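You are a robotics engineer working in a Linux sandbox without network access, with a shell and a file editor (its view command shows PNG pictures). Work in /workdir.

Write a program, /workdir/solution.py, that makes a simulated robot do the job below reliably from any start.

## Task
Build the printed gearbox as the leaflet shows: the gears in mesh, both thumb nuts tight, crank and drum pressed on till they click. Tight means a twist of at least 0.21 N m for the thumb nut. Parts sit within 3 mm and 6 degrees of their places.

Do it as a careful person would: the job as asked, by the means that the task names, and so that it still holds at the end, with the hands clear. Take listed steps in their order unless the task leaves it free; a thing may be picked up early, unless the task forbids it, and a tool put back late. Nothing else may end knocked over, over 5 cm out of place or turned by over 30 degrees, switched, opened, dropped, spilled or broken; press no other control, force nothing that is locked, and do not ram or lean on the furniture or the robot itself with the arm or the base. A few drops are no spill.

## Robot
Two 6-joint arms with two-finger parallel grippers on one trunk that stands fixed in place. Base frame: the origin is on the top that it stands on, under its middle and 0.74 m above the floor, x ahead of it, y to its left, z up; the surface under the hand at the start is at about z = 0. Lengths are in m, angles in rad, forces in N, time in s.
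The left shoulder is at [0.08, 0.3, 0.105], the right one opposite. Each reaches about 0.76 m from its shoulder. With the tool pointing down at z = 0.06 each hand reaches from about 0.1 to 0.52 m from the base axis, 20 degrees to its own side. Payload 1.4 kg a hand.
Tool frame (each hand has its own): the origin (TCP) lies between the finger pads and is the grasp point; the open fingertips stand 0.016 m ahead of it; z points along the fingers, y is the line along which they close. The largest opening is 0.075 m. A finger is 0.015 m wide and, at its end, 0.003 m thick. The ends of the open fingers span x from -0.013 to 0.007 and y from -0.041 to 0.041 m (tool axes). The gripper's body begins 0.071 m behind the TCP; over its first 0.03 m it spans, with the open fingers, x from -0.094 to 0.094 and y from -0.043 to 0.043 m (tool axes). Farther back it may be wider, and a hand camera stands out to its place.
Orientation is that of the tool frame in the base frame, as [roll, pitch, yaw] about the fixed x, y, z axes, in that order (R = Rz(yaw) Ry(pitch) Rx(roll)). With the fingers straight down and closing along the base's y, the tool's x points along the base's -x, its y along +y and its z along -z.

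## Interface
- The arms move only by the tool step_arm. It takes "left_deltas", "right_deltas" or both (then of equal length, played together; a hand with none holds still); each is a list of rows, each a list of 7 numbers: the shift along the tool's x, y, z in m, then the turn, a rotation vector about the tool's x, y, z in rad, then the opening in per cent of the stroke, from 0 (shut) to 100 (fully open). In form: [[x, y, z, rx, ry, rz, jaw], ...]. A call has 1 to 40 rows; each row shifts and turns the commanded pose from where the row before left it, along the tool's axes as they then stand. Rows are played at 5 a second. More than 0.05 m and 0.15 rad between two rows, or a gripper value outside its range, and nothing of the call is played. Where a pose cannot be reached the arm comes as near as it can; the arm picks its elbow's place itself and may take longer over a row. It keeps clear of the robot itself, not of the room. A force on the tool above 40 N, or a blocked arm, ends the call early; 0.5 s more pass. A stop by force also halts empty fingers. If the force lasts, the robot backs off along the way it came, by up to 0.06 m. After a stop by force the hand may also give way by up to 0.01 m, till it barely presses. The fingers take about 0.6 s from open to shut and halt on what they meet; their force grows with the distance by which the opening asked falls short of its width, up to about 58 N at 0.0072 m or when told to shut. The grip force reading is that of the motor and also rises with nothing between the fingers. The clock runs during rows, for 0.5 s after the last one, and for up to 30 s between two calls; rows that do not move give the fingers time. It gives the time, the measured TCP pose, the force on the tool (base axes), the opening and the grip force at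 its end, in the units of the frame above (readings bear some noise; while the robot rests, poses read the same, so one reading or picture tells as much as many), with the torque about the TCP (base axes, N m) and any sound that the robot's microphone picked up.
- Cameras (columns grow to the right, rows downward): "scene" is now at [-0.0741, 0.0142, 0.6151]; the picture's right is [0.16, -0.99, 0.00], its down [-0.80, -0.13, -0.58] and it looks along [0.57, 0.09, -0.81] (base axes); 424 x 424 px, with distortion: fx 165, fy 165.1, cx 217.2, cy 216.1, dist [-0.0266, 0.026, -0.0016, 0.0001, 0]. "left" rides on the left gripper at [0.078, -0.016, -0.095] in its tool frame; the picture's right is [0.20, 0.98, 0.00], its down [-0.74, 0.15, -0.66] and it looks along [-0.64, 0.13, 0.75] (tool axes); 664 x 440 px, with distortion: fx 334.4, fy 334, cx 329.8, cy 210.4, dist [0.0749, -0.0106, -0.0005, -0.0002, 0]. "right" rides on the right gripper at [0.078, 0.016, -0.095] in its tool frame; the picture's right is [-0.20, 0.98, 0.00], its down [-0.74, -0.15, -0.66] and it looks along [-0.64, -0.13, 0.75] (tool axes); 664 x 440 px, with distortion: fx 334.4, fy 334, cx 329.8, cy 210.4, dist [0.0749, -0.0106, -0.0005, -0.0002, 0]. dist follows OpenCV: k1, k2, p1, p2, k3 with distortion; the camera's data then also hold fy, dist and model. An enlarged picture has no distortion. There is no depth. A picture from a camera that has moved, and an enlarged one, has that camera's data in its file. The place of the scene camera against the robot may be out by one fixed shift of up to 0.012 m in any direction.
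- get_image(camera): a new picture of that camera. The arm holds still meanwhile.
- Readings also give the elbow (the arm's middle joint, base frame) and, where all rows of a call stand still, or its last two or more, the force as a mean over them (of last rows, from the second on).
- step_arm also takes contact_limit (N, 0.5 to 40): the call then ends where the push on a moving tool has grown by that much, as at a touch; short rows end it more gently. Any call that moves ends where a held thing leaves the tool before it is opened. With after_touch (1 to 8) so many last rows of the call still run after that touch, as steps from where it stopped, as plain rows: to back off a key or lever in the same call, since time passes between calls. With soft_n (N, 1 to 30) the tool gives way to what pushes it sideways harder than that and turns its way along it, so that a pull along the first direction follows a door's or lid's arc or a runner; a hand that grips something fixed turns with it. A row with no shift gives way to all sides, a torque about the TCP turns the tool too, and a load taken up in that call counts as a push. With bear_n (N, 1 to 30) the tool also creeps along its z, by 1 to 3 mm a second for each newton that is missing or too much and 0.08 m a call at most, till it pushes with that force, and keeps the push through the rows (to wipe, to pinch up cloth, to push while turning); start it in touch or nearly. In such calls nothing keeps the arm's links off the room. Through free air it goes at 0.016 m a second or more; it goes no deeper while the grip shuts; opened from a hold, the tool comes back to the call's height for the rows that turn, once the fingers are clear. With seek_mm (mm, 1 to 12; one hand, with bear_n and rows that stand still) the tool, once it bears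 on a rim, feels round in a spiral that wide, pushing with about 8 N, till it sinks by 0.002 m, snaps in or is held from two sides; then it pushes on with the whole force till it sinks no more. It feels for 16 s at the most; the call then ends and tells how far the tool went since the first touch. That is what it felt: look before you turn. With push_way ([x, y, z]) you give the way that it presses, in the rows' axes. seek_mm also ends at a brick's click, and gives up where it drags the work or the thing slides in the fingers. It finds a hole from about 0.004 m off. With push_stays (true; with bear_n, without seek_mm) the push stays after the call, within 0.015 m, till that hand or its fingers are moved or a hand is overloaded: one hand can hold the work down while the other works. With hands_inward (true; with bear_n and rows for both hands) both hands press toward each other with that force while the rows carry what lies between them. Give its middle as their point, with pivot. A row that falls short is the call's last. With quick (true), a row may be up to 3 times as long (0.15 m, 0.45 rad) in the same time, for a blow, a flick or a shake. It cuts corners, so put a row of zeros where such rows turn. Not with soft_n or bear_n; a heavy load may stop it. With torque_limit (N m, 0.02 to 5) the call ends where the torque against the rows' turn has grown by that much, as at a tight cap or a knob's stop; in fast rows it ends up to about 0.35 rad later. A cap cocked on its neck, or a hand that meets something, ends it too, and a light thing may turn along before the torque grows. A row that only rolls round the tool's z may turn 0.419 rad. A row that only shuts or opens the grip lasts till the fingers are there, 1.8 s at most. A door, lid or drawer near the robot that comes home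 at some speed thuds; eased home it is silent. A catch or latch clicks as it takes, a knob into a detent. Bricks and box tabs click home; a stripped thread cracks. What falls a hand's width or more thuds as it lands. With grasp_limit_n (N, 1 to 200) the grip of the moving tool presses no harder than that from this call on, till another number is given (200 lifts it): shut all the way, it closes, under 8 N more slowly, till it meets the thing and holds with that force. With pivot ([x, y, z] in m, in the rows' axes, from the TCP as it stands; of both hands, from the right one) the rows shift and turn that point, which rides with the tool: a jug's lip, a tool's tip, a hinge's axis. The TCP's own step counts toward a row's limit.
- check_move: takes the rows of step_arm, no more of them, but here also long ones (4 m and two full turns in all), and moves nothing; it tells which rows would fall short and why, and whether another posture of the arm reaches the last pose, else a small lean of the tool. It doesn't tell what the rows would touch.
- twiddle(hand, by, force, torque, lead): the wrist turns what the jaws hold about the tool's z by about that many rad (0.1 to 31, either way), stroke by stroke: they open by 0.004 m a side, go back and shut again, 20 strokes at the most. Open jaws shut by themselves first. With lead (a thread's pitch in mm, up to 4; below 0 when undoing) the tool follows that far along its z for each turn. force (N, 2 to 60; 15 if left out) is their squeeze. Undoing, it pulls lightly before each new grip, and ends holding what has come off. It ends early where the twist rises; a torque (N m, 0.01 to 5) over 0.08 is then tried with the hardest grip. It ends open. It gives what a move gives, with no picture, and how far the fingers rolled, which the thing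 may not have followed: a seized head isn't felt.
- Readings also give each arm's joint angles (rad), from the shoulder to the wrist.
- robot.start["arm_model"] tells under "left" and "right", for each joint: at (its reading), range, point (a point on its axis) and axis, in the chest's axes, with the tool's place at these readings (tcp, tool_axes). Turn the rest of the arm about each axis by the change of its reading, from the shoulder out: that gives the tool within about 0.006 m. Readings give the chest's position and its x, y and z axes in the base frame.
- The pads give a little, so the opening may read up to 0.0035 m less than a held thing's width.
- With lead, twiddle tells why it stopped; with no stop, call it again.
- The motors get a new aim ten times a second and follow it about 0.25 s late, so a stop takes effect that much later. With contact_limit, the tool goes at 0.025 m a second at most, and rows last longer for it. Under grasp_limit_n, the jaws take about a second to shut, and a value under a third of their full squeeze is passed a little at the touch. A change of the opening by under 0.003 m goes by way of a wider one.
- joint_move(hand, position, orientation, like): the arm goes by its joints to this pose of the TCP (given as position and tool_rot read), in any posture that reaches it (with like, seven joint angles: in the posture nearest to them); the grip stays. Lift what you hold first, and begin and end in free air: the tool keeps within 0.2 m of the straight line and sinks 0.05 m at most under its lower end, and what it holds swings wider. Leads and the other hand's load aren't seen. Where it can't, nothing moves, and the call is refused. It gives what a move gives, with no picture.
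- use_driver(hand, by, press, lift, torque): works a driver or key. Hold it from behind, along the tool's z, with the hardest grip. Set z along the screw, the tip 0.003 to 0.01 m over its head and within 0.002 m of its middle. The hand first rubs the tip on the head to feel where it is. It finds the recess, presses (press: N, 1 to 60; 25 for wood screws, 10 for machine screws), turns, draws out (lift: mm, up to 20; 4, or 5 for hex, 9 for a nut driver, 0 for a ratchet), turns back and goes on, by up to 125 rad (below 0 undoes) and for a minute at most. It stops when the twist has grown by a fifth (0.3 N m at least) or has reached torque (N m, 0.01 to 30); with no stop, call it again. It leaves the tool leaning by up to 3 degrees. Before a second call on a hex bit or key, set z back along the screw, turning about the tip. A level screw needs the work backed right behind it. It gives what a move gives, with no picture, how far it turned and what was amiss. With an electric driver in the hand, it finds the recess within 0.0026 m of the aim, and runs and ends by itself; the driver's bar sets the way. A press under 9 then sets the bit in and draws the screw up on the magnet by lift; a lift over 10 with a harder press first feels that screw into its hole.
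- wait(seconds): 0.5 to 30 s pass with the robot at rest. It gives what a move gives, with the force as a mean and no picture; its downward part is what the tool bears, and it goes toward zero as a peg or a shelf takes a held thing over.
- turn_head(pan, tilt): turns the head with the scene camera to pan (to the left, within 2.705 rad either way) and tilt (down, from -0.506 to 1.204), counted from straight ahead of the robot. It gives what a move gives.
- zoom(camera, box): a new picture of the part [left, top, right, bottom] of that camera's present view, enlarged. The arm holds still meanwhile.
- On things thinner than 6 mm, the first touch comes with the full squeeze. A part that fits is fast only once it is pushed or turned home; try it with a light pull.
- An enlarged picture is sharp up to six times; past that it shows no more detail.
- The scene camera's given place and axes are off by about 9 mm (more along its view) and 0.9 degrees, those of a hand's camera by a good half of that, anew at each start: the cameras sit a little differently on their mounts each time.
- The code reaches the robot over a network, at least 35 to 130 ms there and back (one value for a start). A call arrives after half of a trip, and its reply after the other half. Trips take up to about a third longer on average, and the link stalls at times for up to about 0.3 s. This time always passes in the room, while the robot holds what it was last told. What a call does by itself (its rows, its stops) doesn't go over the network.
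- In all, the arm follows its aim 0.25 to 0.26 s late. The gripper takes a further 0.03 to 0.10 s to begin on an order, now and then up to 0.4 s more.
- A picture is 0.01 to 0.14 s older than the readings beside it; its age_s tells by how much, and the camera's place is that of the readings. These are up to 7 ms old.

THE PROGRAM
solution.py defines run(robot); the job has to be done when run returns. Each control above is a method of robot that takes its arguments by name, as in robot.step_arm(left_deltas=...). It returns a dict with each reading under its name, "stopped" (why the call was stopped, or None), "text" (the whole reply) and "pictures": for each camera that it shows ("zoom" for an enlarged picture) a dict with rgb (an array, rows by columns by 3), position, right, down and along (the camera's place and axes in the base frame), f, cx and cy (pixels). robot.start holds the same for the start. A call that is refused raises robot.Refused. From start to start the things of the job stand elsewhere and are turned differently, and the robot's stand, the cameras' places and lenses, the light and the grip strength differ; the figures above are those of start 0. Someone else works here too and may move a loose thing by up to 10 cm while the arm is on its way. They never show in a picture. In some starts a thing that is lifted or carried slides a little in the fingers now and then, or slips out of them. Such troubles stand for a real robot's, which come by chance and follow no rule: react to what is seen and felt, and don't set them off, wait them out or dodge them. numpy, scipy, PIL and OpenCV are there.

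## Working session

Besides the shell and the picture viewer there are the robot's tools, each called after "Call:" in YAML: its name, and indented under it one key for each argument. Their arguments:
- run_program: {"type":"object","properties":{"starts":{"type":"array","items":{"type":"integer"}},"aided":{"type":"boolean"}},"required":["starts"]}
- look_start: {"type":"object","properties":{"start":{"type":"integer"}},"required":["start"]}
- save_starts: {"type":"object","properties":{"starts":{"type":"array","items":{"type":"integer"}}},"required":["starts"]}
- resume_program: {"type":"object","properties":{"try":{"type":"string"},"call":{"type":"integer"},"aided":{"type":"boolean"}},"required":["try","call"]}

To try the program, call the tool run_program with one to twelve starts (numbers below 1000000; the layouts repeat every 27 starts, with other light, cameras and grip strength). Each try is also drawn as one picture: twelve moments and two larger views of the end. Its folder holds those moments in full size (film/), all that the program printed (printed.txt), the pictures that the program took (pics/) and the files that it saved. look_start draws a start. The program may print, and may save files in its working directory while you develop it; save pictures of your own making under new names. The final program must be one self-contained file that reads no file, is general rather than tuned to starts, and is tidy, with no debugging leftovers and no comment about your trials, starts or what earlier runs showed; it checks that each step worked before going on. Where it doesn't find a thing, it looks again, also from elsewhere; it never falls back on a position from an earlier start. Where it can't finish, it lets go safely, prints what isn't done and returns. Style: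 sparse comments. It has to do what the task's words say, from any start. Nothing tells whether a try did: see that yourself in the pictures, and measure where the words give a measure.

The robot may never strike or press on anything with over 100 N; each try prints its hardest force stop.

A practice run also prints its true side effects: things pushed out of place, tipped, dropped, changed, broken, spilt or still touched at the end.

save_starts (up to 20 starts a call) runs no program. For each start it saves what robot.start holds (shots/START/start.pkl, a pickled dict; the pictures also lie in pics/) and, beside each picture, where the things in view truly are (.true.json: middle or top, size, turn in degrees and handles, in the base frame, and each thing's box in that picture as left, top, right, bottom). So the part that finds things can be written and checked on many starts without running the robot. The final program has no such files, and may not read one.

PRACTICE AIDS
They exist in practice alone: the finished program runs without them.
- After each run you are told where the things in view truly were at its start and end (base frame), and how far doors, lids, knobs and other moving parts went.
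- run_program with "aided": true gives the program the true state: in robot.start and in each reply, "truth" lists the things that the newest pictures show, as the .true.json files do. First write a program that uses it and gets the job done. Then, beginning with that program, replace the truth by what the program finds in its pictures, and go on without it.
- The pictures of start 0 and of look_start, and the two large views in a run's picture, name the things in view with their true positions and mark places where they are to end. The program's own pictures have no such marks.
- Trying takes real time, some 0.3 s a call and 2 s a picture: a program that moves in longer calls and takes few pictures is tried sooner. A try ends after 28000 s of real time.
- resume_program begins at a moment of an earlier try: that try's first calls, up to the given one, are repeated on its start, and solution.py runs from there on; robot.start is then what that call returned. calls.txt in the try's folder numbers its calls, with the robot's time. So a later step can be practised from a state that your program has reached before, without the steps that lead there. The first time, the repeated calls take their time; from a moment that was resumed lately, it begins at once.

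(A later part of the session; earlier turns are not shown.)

```bash
cd /workdir && cat src/c_parts.py src/d_arm.py
```

```text
def circle(r, z, x=0., y=0., n=40):
    a = np.arange(n) * 2 * np.pi / n
    return np.c_[x + r * np.cos(a), y + r * np.sin(a), np.full(n, z)]


def rod(r, z0, z1, c0=0., c1=0., x=0., y=0., n=40):
    """A cylinder with the chamfers c0 and c1."""
    return np.vstack([circle(a, z, x, y, n) for a, z in ((r - c0, z0), (r, z0 + c0), (r, z1 - c1), (r - c1, z1))])


def box(xs, ys, zs):
    return np.array([(x, y, z) for x in xs for y in ys for z in zs], float)


def slab(x, y, z, c0=.5, c1=.5):
    return np.vstack([box((c - x, x - c), (c - y, y - c), [h]) for c, h in ((c0, 0), (0, c0), (0, z - c1), (c1, z))])


def teeth(count, sections, z, phase=0.):
    """Sections of a tooth: radius, half width, half height."""
    one = np.vstack([box([r], (-w, w), (z - h, z + h)) for r, w, h in sections])
    return [apply(flat(0, 0, 0, phase + k * 2 * np.pi / count), one) for k in range(count)]


def wheel(z):
    return [rod(21.8, z, z + 10, .3, .3)] + teeth(20, [(21.3, 2.1, 3.3), (24.4, 1.8, 3.4), (27.4, .6, 3.5), (21.3, .3, 5), (25, .3, 4.4)], z + 5)


def pinion(z, phase=0.):
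    return teeth(10, [(9, 1.3, 4.4), (12.3, 1.7, 4.1), (14.85, .5, 4.2), (9, .3, 5), (12.6, .3, 4.8)], z + 5, phase)


def solid(colour, hulls, holes=()):
    return Shape([(v, colour, False) for v in hulls], [(h, None) for h in holes])


PINS = dict(zip('ABCD', [(38.1 * (k - 1.5), 0.) for k in range(4)]))
POSTS = {'threaded 1': (-105.15, -17.), 'plain 1': (-105.15, 17.), 'plain 2': (105.15, -17.), 'threaded 2': (105.15, 17.)}
SPOTS = {**PINS, **POSTS}
TOPS = {'A': 42, 'B': 54, 'C': 54, 'D': 42, 'threaded 1': 66, 'threaded 2': 66, 'plain 1': 54, 'plain 2': 54}
LABELS = [(np.array([(x0, -43, 12), (x0 + 44, -43, 12), (x0 + 44, -32, 12), (x0, -32, 12)]), c)
          for x0, c in ((-79.15, 'orange'), (35.15, 'green'))]
BASE_LINES = LABELS + [(box((-124.8, 124.8), (-44.8, 44.8), [11.85])[[0, 2, 3, 1]], None)]

SHAPES = {
    'base': Shape([(slab(125, 45, 12, 1.7), 'grey', False)] + [(rod(4, 11, TOPS[k], 0, 1, *SPOTS[k], 24), None, False) for k in SPOTS], BASE_LINES),
    'cover': Shape([(slab(118, 28, 8), 'grey', True)], [(circle(8.6 if k in 'AD' else 4.6, 8, *SPOTS[k]), None) for k in SPOTS]),
    'pillar': solid('white', [rod(8, 0, 34, .5, .5)], [circle(4.75, 34)]),
    'long spacer': solid('black', [rod(8, 0, 22, .5, .5)], [circle(4.6, 22)]),
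    'short spacer': solid('yellow', [rod(8, 0, 11, .5, .5)], [circle(4.75, 11)]),
    'thumb nut': solid('brass', [rod(13.25, 4.7, 14), rod(8, 0, 8)] + teeth(18, [(13.05, 1.7, 4.65), (14, .6, 4.65)], 9.35), [circle(4.35, 14)]),
    'winding drum': solid('green', [rod(20, 0, 3, .5, .5), rod(20, 15, 18, .5, .5), rod(14, 1, 17)], [circle(5.2, 18)]),
    'crank': solid('orange', [rod(11, 0, 11.7, .6, .6), rod(7.4, 0, 7.7, .5, .5, 27.7), box((8, 27.7), (-6.8, 6.8), (.3, 7.4)),
                              np.vstack([circle(r, z, 27.7) for r, z in ((5.8, 7), (7, 27.1), (5, 30))])], [circle(5.1, 11.7)]),
    'input pinion': solid('orange', [rod(9.45, 0, 10, .3, .3), rod(8, 9, 44.5, 0, .5), rod(4.8, 40, 56, 0, 1.3)] + pinion(0)),
    'output gear': solid('green', wheel(0) + [rod(8, 9, 22.2, 0, .6), rod(4.8, 20, 34, 0, 1.3)]),
    'double gear': solid('blue', wheel(0) + [rod(9.45, 9, 22, 0, .4)] + pinion(11.2, 9 * DEG), [circle(4.3, 22)]),
}
PLAIN = {kind: Shape([(v, None, creases) for v, _, creases in shape.solids], shape.outlines) for kind, shape in SHAPES.items()}


def fingers(gap):
    tip = np.vstack([box((-2.9, 7), (.45, 2.2), [16]), box((-33.2, 7.7), (.75, 9.65), [-25])])
    root = np.vstack([box((-14.5, 7.2), (.75, .9), [2]), box((-58.3, 8.3), (2.65, 24.1), (-55.2, -75))])
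    return [(v + (0, gap / 2, 0)) * (1, side, 1) for v in (tip, root) for side in (1, -1)]


PALM = box((-95, 12), (-56, 56), (-68, -90))


def hand_balls(gap, eye):
    """Balls (x, y, z, radius) over the fingers and around the gripper's body and its camera."""
    balls = []
    for z, back, thick, r in ((16, -5, 2.5, 0), (11, -9, 3.5, 0), (5, -14, 4.5, 0), (-2, -20, 6, 0), (-10, -27, 7.5, .5),
                              (-19, -36, 10, 1), (-29, -46, 13.5, 2), (-41, -60, 19, 4), (-55, -76, 24, 6)):
        xs = np.linspace(back, 7.5, min(int((7.5 - back) / 7) + 2, 7))
        balls += [(x, side * (gap / 2 + y), z, r) for x in xs for y in (.5, thick) for side in (1, -1)]
    balls += [(x, y, -78, 20) for x in (-84, -56, -28, 0) for y in (-42, -14, 14, 42)]
    balls += [(-44, 0, -108, 38), (-44, 0, -140, 38), (*eye, 24), (50, eye[1], -100, 15), (25, eye[1], -100, 15)]
    return np.array(balls)


class Trouble(Exception):
    """A step that has to be tried afresh."""


class Stopped(Trouble):
    """A move that ended before its goal."""


class NoWay(Trouble):
    """A move that was given up before it began."""


class Calibration:
    """A Kalman filter over what the readings leave out. For each arm: the camera's mount, six joint offsets
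    and three sags. Then the scene camera's mount, and the turn and place of the gearbox base."""
    BASE = slice(36, 39)

    def __init__(self):
        arm = np.r_[[.5 * DEG] * 3, 3.5, 3.5, 4.5, np.array([2.5] * 6 + [1.3, 1.3, 1.]) * DEG]
        self.x, self.cover = np.zeros(39), np.diag(np.r_[arm, arm, [.8 * DEG] * 3, 7, 7, 10, 0, 0, 0] ** 2)

    @property
    def base(self):
        yaw, x, y = self.x[self.BASE]
        return flat(x, y, 0, yaw)

    def set_base(self, T):
        self.x[self.BASE], self.cover[self.BASE], self.cover[:, self.BASE] = (yaw_of(T), *T[:2, 3]), 0, 0
        self.loosen_base(10, 40)

    def loosen_base(self, degrees, mm):
        self.cover[self.BASE, self.BASE] += np.diag([degrees * DEG, mm, mm]) ** 2

    def update(self, H, miss, noise):
        S = H @ self.cover @ H.T
        surprise = miss @ np.linalg.solve(S + noise, miss) / len(miss)
        gain = np.linalg.solve(S + noise * max(1, surprise / 3), H @ self.cover).T
        self.x += gain @ miss
        self.cover -= gain @ H @ self.cover
        self.cover = (self.cover + self.cover.T) / 2


class Camera:
    """A camera whose true pose is learnt from what it sees."""

    def __init__(self, robot, name, calibration, states):
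        self.robot, self.name, self.calibration, self.states = robot, name, calibration, states
        self.lens = robot.start['pictures'][name]
        self.table = table_chroma(self.lens)

    @property
    def slip(self):
        return untwist(self.calibration.x[self.states[:6]])

    def zoom(self, point, span):
        """The whole picture, or span mm around a point."""
        lens, size = self.lens, np.array(self.lens['rgb'].shape[1::-1])
        corner, extent = np.zeros(2), size
        if point is not None:
            X = apply(inv(self.camera), point)
            ray = X[:2] / max(X[2], 20)
            extent = size * np.clip(2 * span * lens['f'] / max(X[2], 20) / size[1], 1 / 6, 1)
            middle = ray * (1 + lens['dist'][0] * min(ray @ ray, 1)) * lens['f'] + (lens['cx'], lens['cy'])
            corner = np.clip(middle - extent / 2, 0, size - extent)
        return self.robot.zoom(camera=self.name, box=[float(v) for v in (*corner, *(corner + extent))])

    def twists(self):
        """How the camera moves in the room with each state of the calibration."""
        G = np.zeros((6, len(self.calibration.x)))
        G[:, self.states[:6]] = adjoint(self.camera)
        return G

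    def effects(self, T, is_base):
        """How something at T seems to move, along its own axes, with each state of the calibration."""
        H = -adjoint(inv(T)) @ self.twists()
        if is_base:
            H[2, -3], H[3:5, -2:] = 1, T[:2, :2].T
        return H

    def doubt(self, T, is_base=False):
        H = self.effects(T, is_base)
        return np.sqrt(np.diag(H @ self.calibration.cover @ H.T)) / np.repeat([DEG, 1], 3)

    def learn(self, view, fit, is_base=False):
        """Takes in the sight of the base, or of something upright on the table; gives its pose after that."""
        expected = self.calibration.base if is_base else flat(*fit.T[:2, 3], 0, yaw_of(fit.T))
        H = self.effects(expected, is_base)
        play = H[:, self.states[6:12]] * .13 * DEG
        use = np.arange(6) if is_base else np.array([0, 1, 5])
        noise = fit.cover * (1 if is_base else 4) + play @ play.T + np.diag([.1 * DEG] * 3 + [.4] * 3) ** 2
        self.calibration.update(H[use], twist(inv(expected) @ fit.T)[use], noise[np.ix_(use, use)])
        seen = inv(view.camera) @ fit.T
        view.camera = self.camera
        return view.camera @ seen


class Head(Camera):
    def __init__(self, robot, calibration):
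        super().__init__(robot, 'scene', calibration, np.arange(30, 36))
        self.mount = camera_of(self.lens)

    @property
    def camera(self):
        return self.mount @ self.slip

    def look(self, point=None, span=0.):
        view = View(self.zoom(point, span)['pictures']['zoom'], self.table)
        self.mount, view.camera = view.camera, view.camera @ self.slip
        return view


class Arm(Camera):
    """One arm and its camera. Its poses and joint angles are the true ones, as far as they are known."""
    PLAY = np.array([.14, 0, 0, 0, .14, 0]) * DEG
    LAG = np.array([.08, .25, .2, .4, .5, .55]) * DEG + PLAY

    def __init__(self, robot, hand, calibration):
        super().__init__(robot, hand, calibration, np.arange(15) + (0 if hand == 'left' else 15))
        self.chain = Chain(robot.start['arm_model'][hand], np.array(robot.start['chest position']) * 1e3)
        self.angles, self.slack, self.bias, self.lag = np.zeros((4, 6))
        self.held, self.adrift, self.heard = None, False, ''
        self.read(robot.start)
        self.command, self.opening = self.reading, 75.
        self.mount = inv(self.reading) @ camera_of(self.lens)
        self.limbs = self.cover_limbs()

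    def cover_limbs(self):
        """Balls (x, y, z, radius) around the upper arm, the forearm and the wrist in the square posture."""
        _, shoulder, elbow, pitch, hinge, roll = self.chain.points
        axis = np.array([roll[0], roll[1], hinge[2]])
        runs = [[(shoulder + 60 * UP, elbow, 6, 44)], [(elbow + 50 * UP, pitch, 7, 42)], [(pitch - 40 * UP, axis, 2, 38), (axis, axis + (76, 0, 0), 4, 40)]]
        return [np.vstack([np.c_[np.linspace(a, b, n), np.full(n, r)] for a, b, n, r in link]) for link in runs]

    def balls(self, q, gap=None):
        """Centres and radii of balls around the arm: as it is, with its load, or else empty and open by gap."""
        M, hand = self.chain.links(q), hand_balls(min(gap or self.gap, 75), self.mount[:3, 3])
        if self.held and gap is None:
            corners = SHAPES[self.held.kind].outermost
            hand = np.vstack([hand, np.c_[apply(self.held.T, corners), np.ones(len(corners))]])
        parts = [(M[5] @ self.chain.tcp, hand), *zip(M[1:4], self.limbs)]
        return np.concatenate([apply(T, b[:, :3]) for T, b in parts], -2), np.concatenate([b[:, 3] for _, b in parts])

    def read(self, reply):
        get = lambda name: np.array(reply[f'{self.name}_{name}'])
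        self.note(pose(get('position') * 1e3, Rotation.from_euler('xyz', get('tool_rot')).as_matrix()), get('joint angles')[Chain.USED])
        self.gap, self.force, self.torque = get('finger_gap') * 1e3, get('wrist_force'), get('torque')
        self.heard += ''.join(re.findall('heard: .*', reply['text']))
        return reply

    def note(self, reading, angles):
        self.reading, finer = reading, self.chain.solve(reading)
        self.turn_motors(finer if np.abs(finer - angles).max() < .05 else angles)

    def turn_motors(self, angles):
        self.slack, self.angles = np.clip(self.slack + self.angles - angles, -self.PLAY, self.PLAY), angles

    def error(self, q):
        x = self.calibration.x[self.states[6:]]
        error = x[:6] + 0 * q
        error[..., 1:4] += x[6:9] * self.chain.levers(q)
        return error

    @property
    def q(self):
        return self.angles + self.error(self.angles) + self.slack

    @property
    def T(self):
        return self.chain.forward(self.q)

    @property
    def eye(self):
        """The camera in the tool's frame."""
        return self.mount @ self.slip

    @property
    def camera(self):
        return self.T @ self.eye

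    def margin(self, q):
        return self.chain.margin(q - self.error(q))

    def rows(self, poses):
        """The rows for these poses, rounded as the robot takes them, and where they end."""
        rows, end = [], self.command
        for T in poses:
            turn, shift = np.round(twist(inv(end) @ T).reshape(2, 3) / [[1], [1e3]], 4)
            rows.append([*map(float, shift), *map(float, turn), float(min(self.opening / .75, 100))])
            end = end @ pose(shift * 1e3, rot(turn))
        return rows, end

    def play(self, poses, **options):
        rows, self.command = self.rows(poses)
        reply = self.read(self.robot.step_arm(**{self.name + '_deltas': rows}, **options))
        if reply['stopped'] or 'out of reach' in reply['text']:
            self.command, self.adrift = self.reading, True
            raise Stopped(reply['stopped'] or 'out of reach')
        return reply

    def follow(self, path, speed=35., spin=.11, free=True, **options):
        """Runs through the joint angles of path, gently at both ends, making up for the joints' friction."""
        path = np.vstack([self.q, path])
        path = np.vstack([np.linspace(a, b, 8, endpoint=False) for a, b in zip(path, path[1:])] + [path[-1]])
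        T = self.chain.forward(path)
        turn = np.linalg.norm(rotvec(T[:-1, :3, :3].swapaxes(1, 2) @ T[1:, :3, :3]), axis=1)
        run = np.r_[0, np.cumsum(np.maximum(np.linalg.norm(np.diff(T[:, :3, 3], axis=0), axis=1) / speed, turn / spin) + 1e-9)]
        count = int(run[-1] + 2) if run[-1] < 2 else int(run[-1] + 3.3)
        pace = np.minimum(.33 * np.minimum(np.arange(count) + 1, count - np.arange(count)), 1)
        goals = np.stack([np.interp(np.cumsum(pace) / pace.sum() * run[-1], run, q) for q in path.T], 1)
        motors, aims = goals - self.error(goals - self.error(goals)), []
        for step, motor in zip(np.diff(goals, axis=0, prepend=path[:1]), motors):
            self.lag = np.clip(self.lag + 8 * step, -self.LAG, self.LAG)
            aims.append(np.clip(motor + self.lag + self.bias, self.chain.limits[:, 0] + .004, self.chain.limits[:, 1] - .004))
        poses = self.bridged(list(self.chain.forward(np.array(aims + aims[-1:] * (speed < 20)))))
        for motor in motors[:-2]:
            self.turn_motors(motor)
        for k in range(0, len(poses), 40):
            reply = self.play(poses[k:k + 40], **options)
        DEV.setdefault('moves', []).append((self.name, path[0], path[-1], self.q, aims[-1] - self.angles, self.lag, self.bias, free, speed, self.gap))  #DEV
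        if free:
            self.bias = np.clip(self.bias + .5 * (path[-1] - self.q), -3 * DEG, 3 * DEG)
        return reply

    def bridged(self, poses):
        """Fills in rows wherever one would be too long."""
        filled = []
        for A, B in zip([self.command, *poses], poses):
            step = twist(inv(A) @ B)
            filled += list(between(A, B, int(max(np.linalg.norm(step[:3]) / .148, np.linalg.norm(step[3:]) / 49)) + 2)[1:])
        return filled

    def line(self, *poses, **options):
        """Straight moves through the poses."""
        way = [between(A, B, int(np.linalg.norm(twist(inv(A) @ B) * np.repeat([200, 1], 3)) / 12) + 2)[1:] for A, B in zip([self.T, *poses], poses)]
        path = self.chain.solve(np.concatenate(way))
        if self.margin(path).min() < -.02:
            raise Trouble('the arm does not reach there')
        return self.follow(path, **options)

    def settle(self, T, point=(0, 0, 0), tolerance=.8, tries=4):
        """Nudges the tool till one of its points is over where it would be at T."""
        for _ in range(tries):
            miss = apply(T, point) - apply(self.T, point)
            if np.hypot(*miss[:2]) < tolerance and abs(miss[2]) < 2.5:
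                break
            self.line(T, speed=15)

    def regain(self):
        """Tells the arm its pose outright after the robot has shifted the commanded one by itself."""
        if self.adrift:
            angles = np.insert(self.angles, 2, 0.)
            self.read(self.robot.joint_move(hand=self.name, position=list(map(float, self.command[:3, 3] / 1e3)), like=list(map(float, angles)),
                                            orientation=list(map(float, Rotation.from_matrix(self.command[:3, :3]).as_euler('xyz')))))
            self.adrift = False

    def grip(self, opening):
        self.opening, self.held = opening, None
        with suppress(Stopped):
            self.play([self.command])

    def look(self, point=None, span=0.):
        view = View(self.zoom(point, span)['pictures']['zoom'], self.table)
        self.note(view.camera @ inv(self.mount), self.angles)
        view.camera = self.camera
        doubt = np.sqrt(np.diag(self.calibration.cover)[self.states[3:5]].max())
        view.hide(fingers(self.gap) + [PALM], self.T, view.f / 115 * (.3 + doubt))
        return view

    def twists(self):
        points, axes = self.chain.lines(self.q)
        joints = np.c_[axes, np.cross(points, axes)].T
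        G = super().twists()
        G[:, self.states[6:]] = np.c_[joints, joints[:, 1:4] * self.chain.levers(self.angles)]
        return G

    def find_fingers(self, view):
        """Fixes the camera's mount by the outline of the open fingers."""
        blind, view.blind = view.blind, 0 * view.blind
        view.hide([PALM], self.T, 25)
        shape = Shape([(v, 'black', False) for v in fingers(self.gap)])
        fit = max((Fit(view, shape, self.T, (.5, .5, .5, 4, 4, 4), reach) for reach in (24, 12)), key=lambda f: f.count)
        view.blind = blind
        if fit.share < .5:
            return False
        H = np.zeros((6, len(self.calibration.x)))
        H[:, self.states[:6]] = -adjoint(self.eye)
        self.calibration.update(H, twist(inv(self.T) @ fit.T), fit.cover + np.diag([.5 * DEG] * 3 + [.7, .4, 1.2]) ** 2)
        view.camera = self.camera
        return True
```

```bash
cd /workdir && cat src/e_find.py src/f_room.py src/g_motion.py
```

```text
COLOUR = {kind: COLOURS[shape.colours[0]] for kind, shape in SHAPES.items()}
SILHOUETTES = {**SHAPES, 'base': solid('grey', [slab(125, 45, 12)])}
# The turn after which a part looks the same again; 0 for a round one.
PERIOD = {'base': 360, 'cover': 180, 'crank': 360, 'thumb nut': 20, 'input pinion': 36, 'output gear': 18, 'double gear': 36}
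TURNS = {'base': np.arange(0, 180, 6), 'cover': np.arange(0, 180, 5), 'crank': np.arange(0, 360, 20)}
# Tubes look the same from either end. LEANS: how far from upright a part that has fallen may lie.
TUBES = ('pillar', 'long spacer', 'short spacer', 'winding drum')
LEANS = {**dict.fromkeys(TUBES, [90]), 'thumb nut': [90, 180], 'input pinion': [101], 'output gear': [90, 138], 'double gear': [90, 135, 180]}


def resting(kind, R):
    """The part turned by R with its lowest point on the table and its middle over the origin."""
    shape = SHAPES[kind]
    return pose(-(R @ shape.middle) * (1, 1, 0) - UP * (shape.vertices @ R[2]).min(), R)


def is_toppled(T):
    return lean_of(T) > 20 * DEG


def glimpse(view, kind, guesses, radius):
    """The best silhouette within radius mm of any of the guessed poses: its score and its pose."""
    shape, best = SILHOUETTES[kind], (0., guesses[0])
    for T in guesses:
        middle = apply(T, shape.middle)
        depth = apply(inv(view.camera), middle)[2]
        if depth < shape.radius * .5 + 50:
            continue
        scores, pixels = match(view, shape, T, COLOUR[kind], radius * view.f / depth)
        at = np.unravel_index(scores.argmax(), scores.shape)
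        if scores[at] > best[0]:
            best = scores[at], shifted(T, view.ground(pixels[at], middle[2]) - middle)
    return best


def glimpses(view, kind, allowed, lean=0):
    """Scores and poses of all that looks like this kind, wherever allowed(points) holds."""
    shape, rest = SILHOUETTES[kind], resting(kind, rot((0, lean * DEG, 0)))
    yaws = np.array(np.arange(0, 180 if kind in TUBES else 360, 15) if lean % 180 else TURNS.get(kind, [0])) * DEG
    height = apply(rest, shape.middle)[2]
    rows, columns = np.nonzero(((view.colour(COLOUR[kind]) > .6) & (view.blind == 0))[::2, ::2])
    points = view.ground(2. * np.c_[columns, rows], height)
    points = points[allowed(points)]
    step = max(40, shape.radius * .7)
    cells, counts = np.unique(np.round(points[:, :2] / step), axis=0, return_counts=True)
    found = []
    for (x, y), count in zip(cells * step, counts):
        scale = view.f / apply(inv(view.camera), (x, y, 0))[2]
        if count * 4 < .25 * (min(shape.radius, 60) * scale) ** 2:
            continue
        score, T = glimpse(view, kind, flat(x, y, 0, yaws) @ rest, step * .7)
        if score > .2:
            score, T = glimpse(view, kind, [T], 6)
        if score > .3 and allowed(apply(T, shape.middle)[None])[0]:
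            found.append((score, T))
    return found


def middle_of(kind, T):
    return apply(T, SHAPES[kind].middle)


def distinct(sights):
    """Of sights (score, kind, pose, ...) at one place, the best."""
    kept = []
    for sight in sorted(sights, key=lambda s: -s[0]):
        room = lambda s: min(np.ptp(SHAPES[s[1]].vertices[:, 1]) / 2, 28)
        if all(np.hypot(*(middle_of(*sight[1:3]) - middle_of(*s[1:3]))[:2]) > room(sight) + room(s) for s in kept):
            kept.append(sight)
    return kept


def locate(view, kind, T, sigma, reach, shifts=()):
    """The best fit within reach (mm) of T, tried at several turns of a toothed part. If it is poor, it is begun
    again with each of the shifts, also without regard to colour."""
    spins = {'double gear': 6, 'input pinion': 3, 'output gear': 3, 'thumb nut': 2}.get(kind, 1) if sigma[2] > 5 else 1
    reach = max(6., reach * view.f / max(apply(inv(view.camera), middle_of(kind, T))[2], 50))
    guesses = [T] + [T @ flat(0, 0, 0, k / spins * PERIOD[kind] * DEG) for k in range(1, spins)]
    fit, T = max(((Fit(view, SHAPES[kind], guess, sigma, reach), guess) for guess in guesses),
                 key=lambda pair: pair[0].count * (1.05 if pair[1] is T else 1))
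    rivals = [Fit(view, shapes[kind], shifted(T, d), sigma, reach) for shapes in (SHAPES, PLAIN) * int(fit.share < .7) for d in shifts]
    return max([fit, *rivals], key=lambda fit: fit.count)


def fit_plate(view, shape, guess, sigma):
    """The fit of a long flat thing, which easily takes one of its edges for another: it is begun from many places."""
    scale = view.f / max(apply(inv(view.camera), guess[:3, 3])[2], 170)
    reach = float(np.clip(2 * max(sigma[3:]) * scale, 7, 70))
    starts = [guess @ flat(u, 0) for u in ((0, 14, -14, 28, -28) if reach > 20 else (0,))]
    fit = max((Fit(view, shape, guess, sigma, reach, start) for start in starts), key=lambda fit: fit.count)
    for step in (3.5, 7, 3.5)[:3 if reach > 20 else 1]:
        rivals = [Fit(view, shape, guess, sigma, 1.4 * step, fit.T @ pose(shift)) for shift in np.vstack([np.eye(3), -np.eye(3)]) * step]
        fit = max([fit, *rivals], key=lambda fit: fit.count)
    return fit


def upright(T):
    return flat(*T[:3, 3], yaw_of(T))


def label_score(view, T):
    """How well the base's two labels show their colours where T puts them."""
    seen = []
    for corners, colour in LABELS:
        P = view.pixel(apply(T, np.linspace(corners[[0, 3]].mean(0), corners[1:3].mean(0), 12)[1:-1]))
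        seen += list(sample(view.colour(colour), P[None])[0][view.usable(P)])
    return np.mean(seen) if len(seen) > 4 else np.nan


def find_base(view, allowed):
    """The fit of the base in a view from afar, or None."""
    for _, _, T in distinct([(score, 'base', T) for score, T in glimpses(view, 'base', allowed) if score > .35]):
        for turn in (0, np.pi):
            fit = locate(view, 'base', T @ flat(0, 0, 0, turn), (1.2, 1.2, 4, 10, 10, 10), 12)
            if fit.share > .6 and fit.support > .3 and label_score(view, fit.T) > .4:
                return fit


def find_parts(view, kinds, allowed, fallen):
    """Sights (quality, kind, pose) of upright parts, and of toppled ones of the fallen kinds."""
    sights = []
    for kind in kinds:
        for lean in [0] + LEANS.get(kind, []) * (kind in fallen):
            for score, _, T in distinct([(score, kind, T) for score, T in glimpses(view, kind, allowed, lean) if score > .45]):
                fit = locate(view, kind, T, (6, 1, 10, 2, 5, 5) if lean % 180 else (1, 1, 10, 5, 5, 2), 8 if kind == 'cover' else 5)
                sights.append((score * fit.share, kind, fit.T if lean else flat(*fit.T[:2, 3], 0, yaw_of(fit.T))))
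    return [sight for sight in sights if sight[0] > .25]


# Upright cylinders around each part: offset along its x, radius, height.
COLUMNS = {'pillar': [(0, 8, 34)], 'long spacer': [(0, 8, 22)], 'short spacer': [(0, 8, 11)], 'thumb nut': [(0, 14, 14)],
           'winding drum': [(0, 20, 18)], 'crank': [(0, 11, 12), (16, 7, 8), (28, 7, 30)],
           'input pinion': [(0, 15, 10), (0, 8, 44.5), (0, 4.8, 56)], 'double gear': [(0, 27.4, 10), (0, 15, 22)],
           'output gear': [(0, 27.4, 10), (0, 8, 22.2), (0, 4.8, 34)]}


def block(T, half_x, half_y, radius, top, bottom=-1e3, slope=0.):
    """An obstacle: a rounded box that may lean toward its x."""
    return (*T[:2, 3], yaw_of(T), half_x, half_y, radius, top, bottom, slope)


# The camera mast and the arms' feet, with the room that the robot keeps from them.
BODY = [block(flat(28, 0), 0, 0, 27, 700, slope=-.425), block(flat(15, 0), 0, 0, 44, 19),
        *[block(flat(60, y), 34, 97, 0, 57) for y in (-300, 300)]]


def blocks_of(kind, T, margin=0.):
    if kind == 'base':
        return [block(T, 125, 45, margin, 12)] + [block(T @ flat(*SPOTS[k]), 0, 0, 4 + margin, TOPS[k]) for k in SPOTS]
    if kind == 'cover':
        return [block(T, 118, 28, margin, T[2, 3] + 8)]
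    if is_toppled(T):
        return [block(pose(middle_of(kind, T)), 0, 0, SHAPES[kind].radius + margin, apply(T, SHAPES[kind].vertices)[:, 2].max())]
    return [block(T @ flat(x, 0), 0, 0, r + margin, T[2, 3] + top) for x, r, top in COLUMNS[kind]]


def clearance(blocks, centres, radii):
    """The least distance from the blocks of each set of balls."""
    blocks, flock = np.array(blocks, np.float32), centres.reshape(-1, 3)
    low, high = flock.min(0), flock.max(0)
    apart = np.linalg.norm(blocks[:, :2] - np.clip(blocks[:, :2], low[:2], high[:2]), axis=1) - blocks[:, 3:6].sum(1)
    x, y, yaw, half_x, half_y, radius, top, bottom, slope = blocks[(apart < 90) & (blocks[:, 6] > low[2] - 90)].T
    X, Y, Z = np.moveaxis(centres.astype(np.float32), -1, 0)[..., None]
    u, v = (X - x) * np.cos(yaw) + (Y - y) * np.sin(yaw) - slope * Z, (Y - y) * np.cos(yaw) - (X - x) * np.sin(yaw)
    side = np.hypot(np.maximum(np.abs(u) - half_x, 0), np.maximum(np.abs(v) - half_y, 0)) - radius
    above = np.maximum(Z - top, bottom - Z)
    distance = np.where((side > 0) & (above > 0), np.hypot(side, above), np.maximum(side, above))
    return (distance.min(-1, initial=90) - radii).min(-1)


def edge_line(along, out):
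    """The line out = a + b * along that most of the points lie on, and which of them do."""
    slopes = np.linspace(-.2, .2, 81)
    offsets = out - slopes[:, None] * along
    votes = (np.abs(offsets[:, :, None] - offsets[:, None]) < 4).sum(2) - 20 * np.abs(slopes)[:, None]
    k, i = np.unravel_index(votes.argmax(), votes.shape)
    on = np.abs(offsets[k] - offsets[k, i]) < 7
    return np.median(offsets[k, on]), slopes[k], on


class Room:
    """The table as the scene camera shows it, the walls, and the leaflet that leans at the back."""
    CELL, CORNER = 4., np.array([-160., -520.])

    def __init__(self, views):
        xs, ys = (self.CORNER[k] + self.CELL * np.arange(n) for k, n in enumerate((280, 340)))
        grid = np.stack([*np.meshgrid(xs, ys, indexing='ij'), np.zeros((len(xs), len(ys)))], -1)
        bare, self.seen = np.zeros((2, *grid.shape[:2]), bool)
        for view in sorted(views, key=lambda v: v.f):
            P = view.pixel(grid)
            bare = np.where(view.usable(P), sample(view.colour('table'), P) > .5, bare)
            self.seen |= view.usable(P)
        bare = cv2.morphologyEx(bare.astype(np.uint8), cv2.MORPH_OPEN, np.ones((3, 3)))
        labels = cv2.connectedComponents(bare, connectivity=4)[1]
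        sizes = np.bincount(labels.ravel(), bare.ravel())
        self.bare = (sizes > .15 * sizes.max())[labels]
        self.space = cv2.distanceTransform(self.bare.astype(np.uint8), cv2.DIST_L2, 3) * self.CELL

        rows = (xs > 100) & self.bare.any(1)
        a, b, _ = edge_line(xs[rows], np.where(self.bare, ys, -1e3).max(1)[rows] + self.CELL / 2)
        self.walls = [block(flat(0, a, 0, np.arctan(b)) @ flat(0, 500), 2e3, 500, 5, 2e3)]
        columns = (ys > -330) & (ys < a + b * 500 - 15) & self.bare.any(0)
        ys, depth = ys[columns], np.where(self.bare.T, xs, -1e3).max(1)[columns] + self.CELL / 2
        far = depth > np.percentile(depth, 92) - 40
        a, b, _ = edge_line(ys[far], depth[far])
        self.walls.append(block(flat(a, 0, 0, -np.arctan(b)) @ flat(500, 0), 500, 2e3, 5, 2e3))
        near = depth < a + b * ys - 40
        if near.sum() > 25:
            a, b, on = edge_line(ys[near], depth[near])
            foot = max(np.split(ys[near][on], np.nonzero(np.diff(ys[near][on]) > 80)[0] + 1), key=len)
            self.walls.append(block(flat(a, 0, 0, -np.arctan(b)) @ flat(100, foot[0] + 215), 100, 225, 5, 280, slope=.42))

    def allowed(self, points):
        """Which of the points lie where a part could."""
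        inside = clearance(self.walls, points[:, None] * (1, 1, 0), 0) > 0 if len(points) else True
        return inside & (points[:, 0] > -110) & (points[:, 1] > -380) & (np.hypot(points[:, 0] - 20, points[:, 1]) > 45)

    def cells(self, space=0.):
        """Points all over the table that had this much bare room around them, and which were in sight."""
        index = np.argwhere(self.space[::5, ::5] >= space) * 5
        points = np.c_[self.CORNER + index * self.CELL, np.zeros(len(index))]
        keep = self.allowed(points)
        return points[keep], self.seen[tuple(index[keep].T)]


# For each part: its width where it is gripped, and the height of the fingertips above its bottom.
GRASPS = {'long spacer': (16, 8), 'short spacer': (16, 2), 'pillar': (16, 17), 'input pinion': (16, 26), 'output gear': (16, 12.5),
          'double gear': (28.3, 12.5), 'thumb nut': (28, 4.5), 'winding drum': (40, 1.5), 'crank': (22, 2), 'cover': (56, 1.5)}
GRASP_YAWS = {'double gear': np.arange(9, 360, 36), 'crank': [0, 150, 165, 180, 195, 210], 'cover': [0, 180]}
# For a toppled part: its width where it is gripped, and how far from its bottom that is.
SIDE_GRASPS = {'pillar': (16, 25), 'long spacer': (16, 14), 'short spacer': (16, 10), 'winding drum': (40, 11), 'thumb nut': (28, 11),
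               'input pinion': (16, 37), 'output gear': (54, 10), 'double gear': (54, 10)}
YAWS = np.arange(0, 360, 12) * DEG
TILTS = np.array([0, 8, -10, 16, -20, 24, -30, 32, -38, 40, 48]) * DEG
PAD = np.array([1., 0., 9.])
SALUTE, TUCK = np.array([[0, -35, 85, 62, 90, 0], [0, -15, 100, 80, 90, 0]]) * DEG
HIGH = 74.


class Part:
    def __init__(self, kind, T, spot=None):
        self.kind, self.T, self.spot = kind, T, spot

    @property
    def width(self):
        return (SIDE_GRASPS if is_toppled(self.T) else GRASPS)[self.kind][0]


def grasps(kind, tilt):
    """Poses of the tool in the part's frame."""
    R = tool_down(np.array(GRASP_YAWS[kind])[:, None] * DEG if kind in GRASP_YAWS else YAWS[:, None], tilt)
    return pose(UP * (GRASPS[kind][1] + overhang(tilt)) - R @ PAD, R)


def overhang(tilt):
    """How far the fingertips reach below the middle of the pads."""
    return 7 * np.cos(tilt) + 6 * abs(np.sin(tilt))


def side_grasps(part, tilt):
    """Poses of the tool across a toppled part, leaning toward an end that may be its top."""
    shape, station, poses = SHAPES[part.kind], SIDE_GRASPS[part.kind][1], []
    heading = np.arctan2(part.T[1, 2], part.T[0, 2]) + np.pi * (tilt > 0)
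    ends = [(heading, station)] + [(heading + np.pi, 2 * shape.middle[2] - station)] * (part.kind in TUBES)
    for yaw, station in ends if part.T[2, 2] > -.95 else [(yaw, station) for yaw in YAWS]:
        point, R = apply(part.T, UP * station), tool_down(yaw, tilt)
        point[2] = max(point[2], apply(part.T, shape.vertices)[:, 2].min() + 1.5 + overhang(tilt))
        poses.append(pose(point - R @ PAD, R))
    return np.array(poses)


class Mover:
    """Knows where things are, and moves one arm at a time among them."""

    def __init__(self, robot):
        self.robot, self.calibration = robot, Calibration()
        self.head = Head(robot, self.calibration)
        self.arms = [Arm(robot, hand, self.calibration) for hand in ('left', 'right')]
        self.room, self.loose, self.built, self.shunned = None, [], [], []

    @property
    def base(self):
        return self.calibration.base

    def obstacles(self, arm, without=None):
        other = self.arms[arm is self.arms[0]]
        centres, radii = other.balls(SALUTE * (0, 1, 1, 1, 1, 1), 75)
        blocks = [block(pose(c), 0, 0, r + 5, c[2] + r, c[2] - r) for c, r in zip(centres, radii - 8) if r > 12]
        blocks += [block(flat(*other.chain.foot), 0, 0, 57, 125), *BODY, *self.room.walls, *blocks_of('base', self.base)]
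        for part in self.built:
            blocks += blocks_of(part.kind, self.base @ part.T) * (part is not without)
        for part in self.loose:
            blocks += blocks_of(part.kind, part.T, 2) * (part is not without)
        return blocks

    @staticmethod
    def leeway(arm, q, blocks, gap=None):
        centres, radii = arm.balls(q, gap)
        hand = len(radii) - sum(map(len, arm.limbs))
        turret = clearance([block(flat(*arm.chain.foot), 0, 0, 58, 125)], centres[..., :hand, :], radii[:hand])
        return np.min([clearance(blocks, centres, radii), turret, (centres[..., 2] - radii)[..., radii > 1.5].min(-1) - 7], 0)

    def costs(self, arm, ways, blocks, gap):
        """How awkward each way (a few poses of the tool) is; infinite where it cannot be gone."""
        q = arm.chain.solve(ways)
        margin, cost = arm.margin(q).min(1), np.full(len(q), np.inf)
        ok = margin > .025
        if ok.any():
            leeway = self.leeway(arm, q[ok], blocks, gap).min(1)
            cost[ok] = np.where(leeway > .5, 8 * np.exp(-np.abs(leeway) / 3) + np.exp(-np.abs(leeway) / 15), np.inf)
            cost[ok] += 3 * np.exp(-margin[ok] / .06) + .08 * q[ok, 0, 5] ** 2 + 2 * (q[ok, 0, 4] - np.pi / 2) ** 2
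        return cost + self.aversion(arm, ways[:, 0])

    def aversion(self, arm, poses):
        """A cost for being near a pose from which something has failed."""
        apart = [np.linalg.norm((poses - T)[:, :3] * (1, 1, 1, 1 / 80), axis=(1, 2)) for culprit, T in self.shunned if culprit is arm]
        return sum(4 * np.exp(-(a / .35) ** 2) for a in apart)

    def persist(self, attempt, *arguments):
        """Repeats an attempt till it gives something other than False."""
        reason, patience = 'it cannot be brought there', 60
        while patience > 0:
            try:
                if attempt(*arguments) is not False:
                    return
                patience -= 8
            except (Trouble, self.robot.Refused, ValueError, cv2.error) as trouble:
                reason, patience = trouble, patience - (2 if isinstance(trouble, NoWay) else 6)
                log('TROUBLE', repr(trouble), '' if isinstance(trouble, Trouble) else traceback.format_exc())  #DEV
        raise Trouble(reason)

    @contextmanager
    def trying(self, arm, T):
        try:
            yield
        except Trouble:
            self.shunned.append((arm, T))
            raise

    @staticmethod
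    def in_view(arm, poses, points):
        """Which points the hand's camera has before it, clear of the fingers, from each pose."""
        cameras = poses @ arm.eye
        X = (points - cameras[..., None, :3, 3]) @ cameras[..., :3, :3]
        return (np.abs(X[..., 0]) < .9 * X[..., 2]) & (X[..., 1] > -.58 * X[..., 2]) & (X[..., 1] < .25 * X[..., 2]) & (X[..., 2] < 420)

    def view_of_base(self, arm, poses):
        return self.in_view(arm, poses, apply(self.base, box(np.linspace(-125, 125, 7), (-45, 0, 45), [12]))).mean(-1)

    @staticmethod
    def lowest(arm, q):
        centres, radii = arm.balls(q)
        return (centres[..., 2] - radii).min(-1)

    def rise(self, arm, q, blocks):
        """Joint angles from q up to where the hand passes over everything on the table."""
        T, lack = arm.chain.forward(q), HIGH - self.lowest(arm, q)
        if lack < 1:
            return q[None]
        out, best = np.r_[unit(T[:2, 3] - arm.chain.foot), 0], (-np.inf, q[None])
        for tilt, back in ((0, 0), (8, 0), (16, 0), (0, 30), (8, 30), (25, 10), (16, 50), (-10, 0), (0, -30), (-15, -30)):
            top = pose(T[:3, 3] + lack * UP - back * out, rot(np.cross(out, UP) * tilt * DEG) @ T[:3, :3])
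            if arm.margin(arm.chain.solve(top)) > 0:
                path = arm.chain.solve(between(T, shifted(top, UP * (HIGH - self.lowest(arm, arm.chain.solve(top)))), 6))
                if arm.margin(path[1:]).min() > .02:
                    leeway = self.leeway(arm, path, blocks)
                    if leeway.min() > min(leeway[0] - .5, 12):
                        return path
                    best = max(best, (leeway[1:].min(), path), key=lambda b: b[0])
        return best[1]

    def travel(self, arm, goal, then=()):
        """Takes the hand over everything to a pose or to joint angles, if it can go on from there to the
        poses in then. The other arm makes way first."""
        other = self.arms[arm is self.arms[0]]
        if goal is not SALUTE and np.abs(other.q - SALUTE).max() > .25:
            self.travel(other, SALUTE)
        arm.regain()
        blocks = self.obstacles(arm)
        up, down = (self.rise(arm, q, blocks) for q in (arm.q, arm.chain.solve(goal) if goal.ndim == 2 else goal))
        a, b = up[-1], down[-1]
        tucked = [np.r_[q[0], TUCK[1:5], q[5]] for q in (a, b)]
        routes, arrival = [], [*down[::-1][1:], *map(arm.chain.solve, then)]
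        for stops in ([], self.rise(arm, (a + b) / 2, blocks)[-1:], tucked[:1], tucked[1:], tucked, [TUCK], [tucked[0], TUCK, tucked[1]]):
            stops = [a, *stops, b]
            path = np.vstack([np.linspace(p, q, 14) for p, q in zip(stops, stops[1:])])
            leeway = np.minimum(self.leeway(arm, path, blocks), 2 * (self.lowest(arm, path) - min(HIGH, *self.lowest(arm, path[[0, -1]])) + 15))
            if leeway.min() > min(leeway[0] - 2, -3):
                routes.append((max(min(leeway[0] - 2, leeway[-1] - 2, 15) - leeway.min(), 0), stops, path[::len(path) // 20 + 1]))
        for lack, stops, samples in sorted(routes, key=lambda route: route[0]):
            barred = self.barred(arm, [*up[1:], *samples, b, *arrival])
            if not barred:
                log('  travel', arm.name, 'stops', len(stops), 'lack', float(lack))  #DEV
                return arm.follow(np.vstack([up[1:-1], stops, down[::-1][1:]]))
            if barred <= len(arrival) + 1:
                break
        raise NoWay('there is no free way')

    def barred(self, arm, path):
        """How many of the last joint angles of a path the robot's own body keeps the arm from."""
        rows = arm.rows(arm.chain.forward(np.array([q - arm.error(q) for q in path[-40:]])))[0]
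        try:
            text = self.robot.check_move(**{arm.name + '_deltas': rows})['text']
        except self.robot.Refused as refusal:
            log('  check refused', refusal)  #DEV
            return 0
        if 'every row' not in text: log('  check', len(rows), text[:200])  #DEV
        first = re.search(r'row (\d+): the arm would meet', text)
        return len(rows) + 1 - int(first[1]) if first else 0
```

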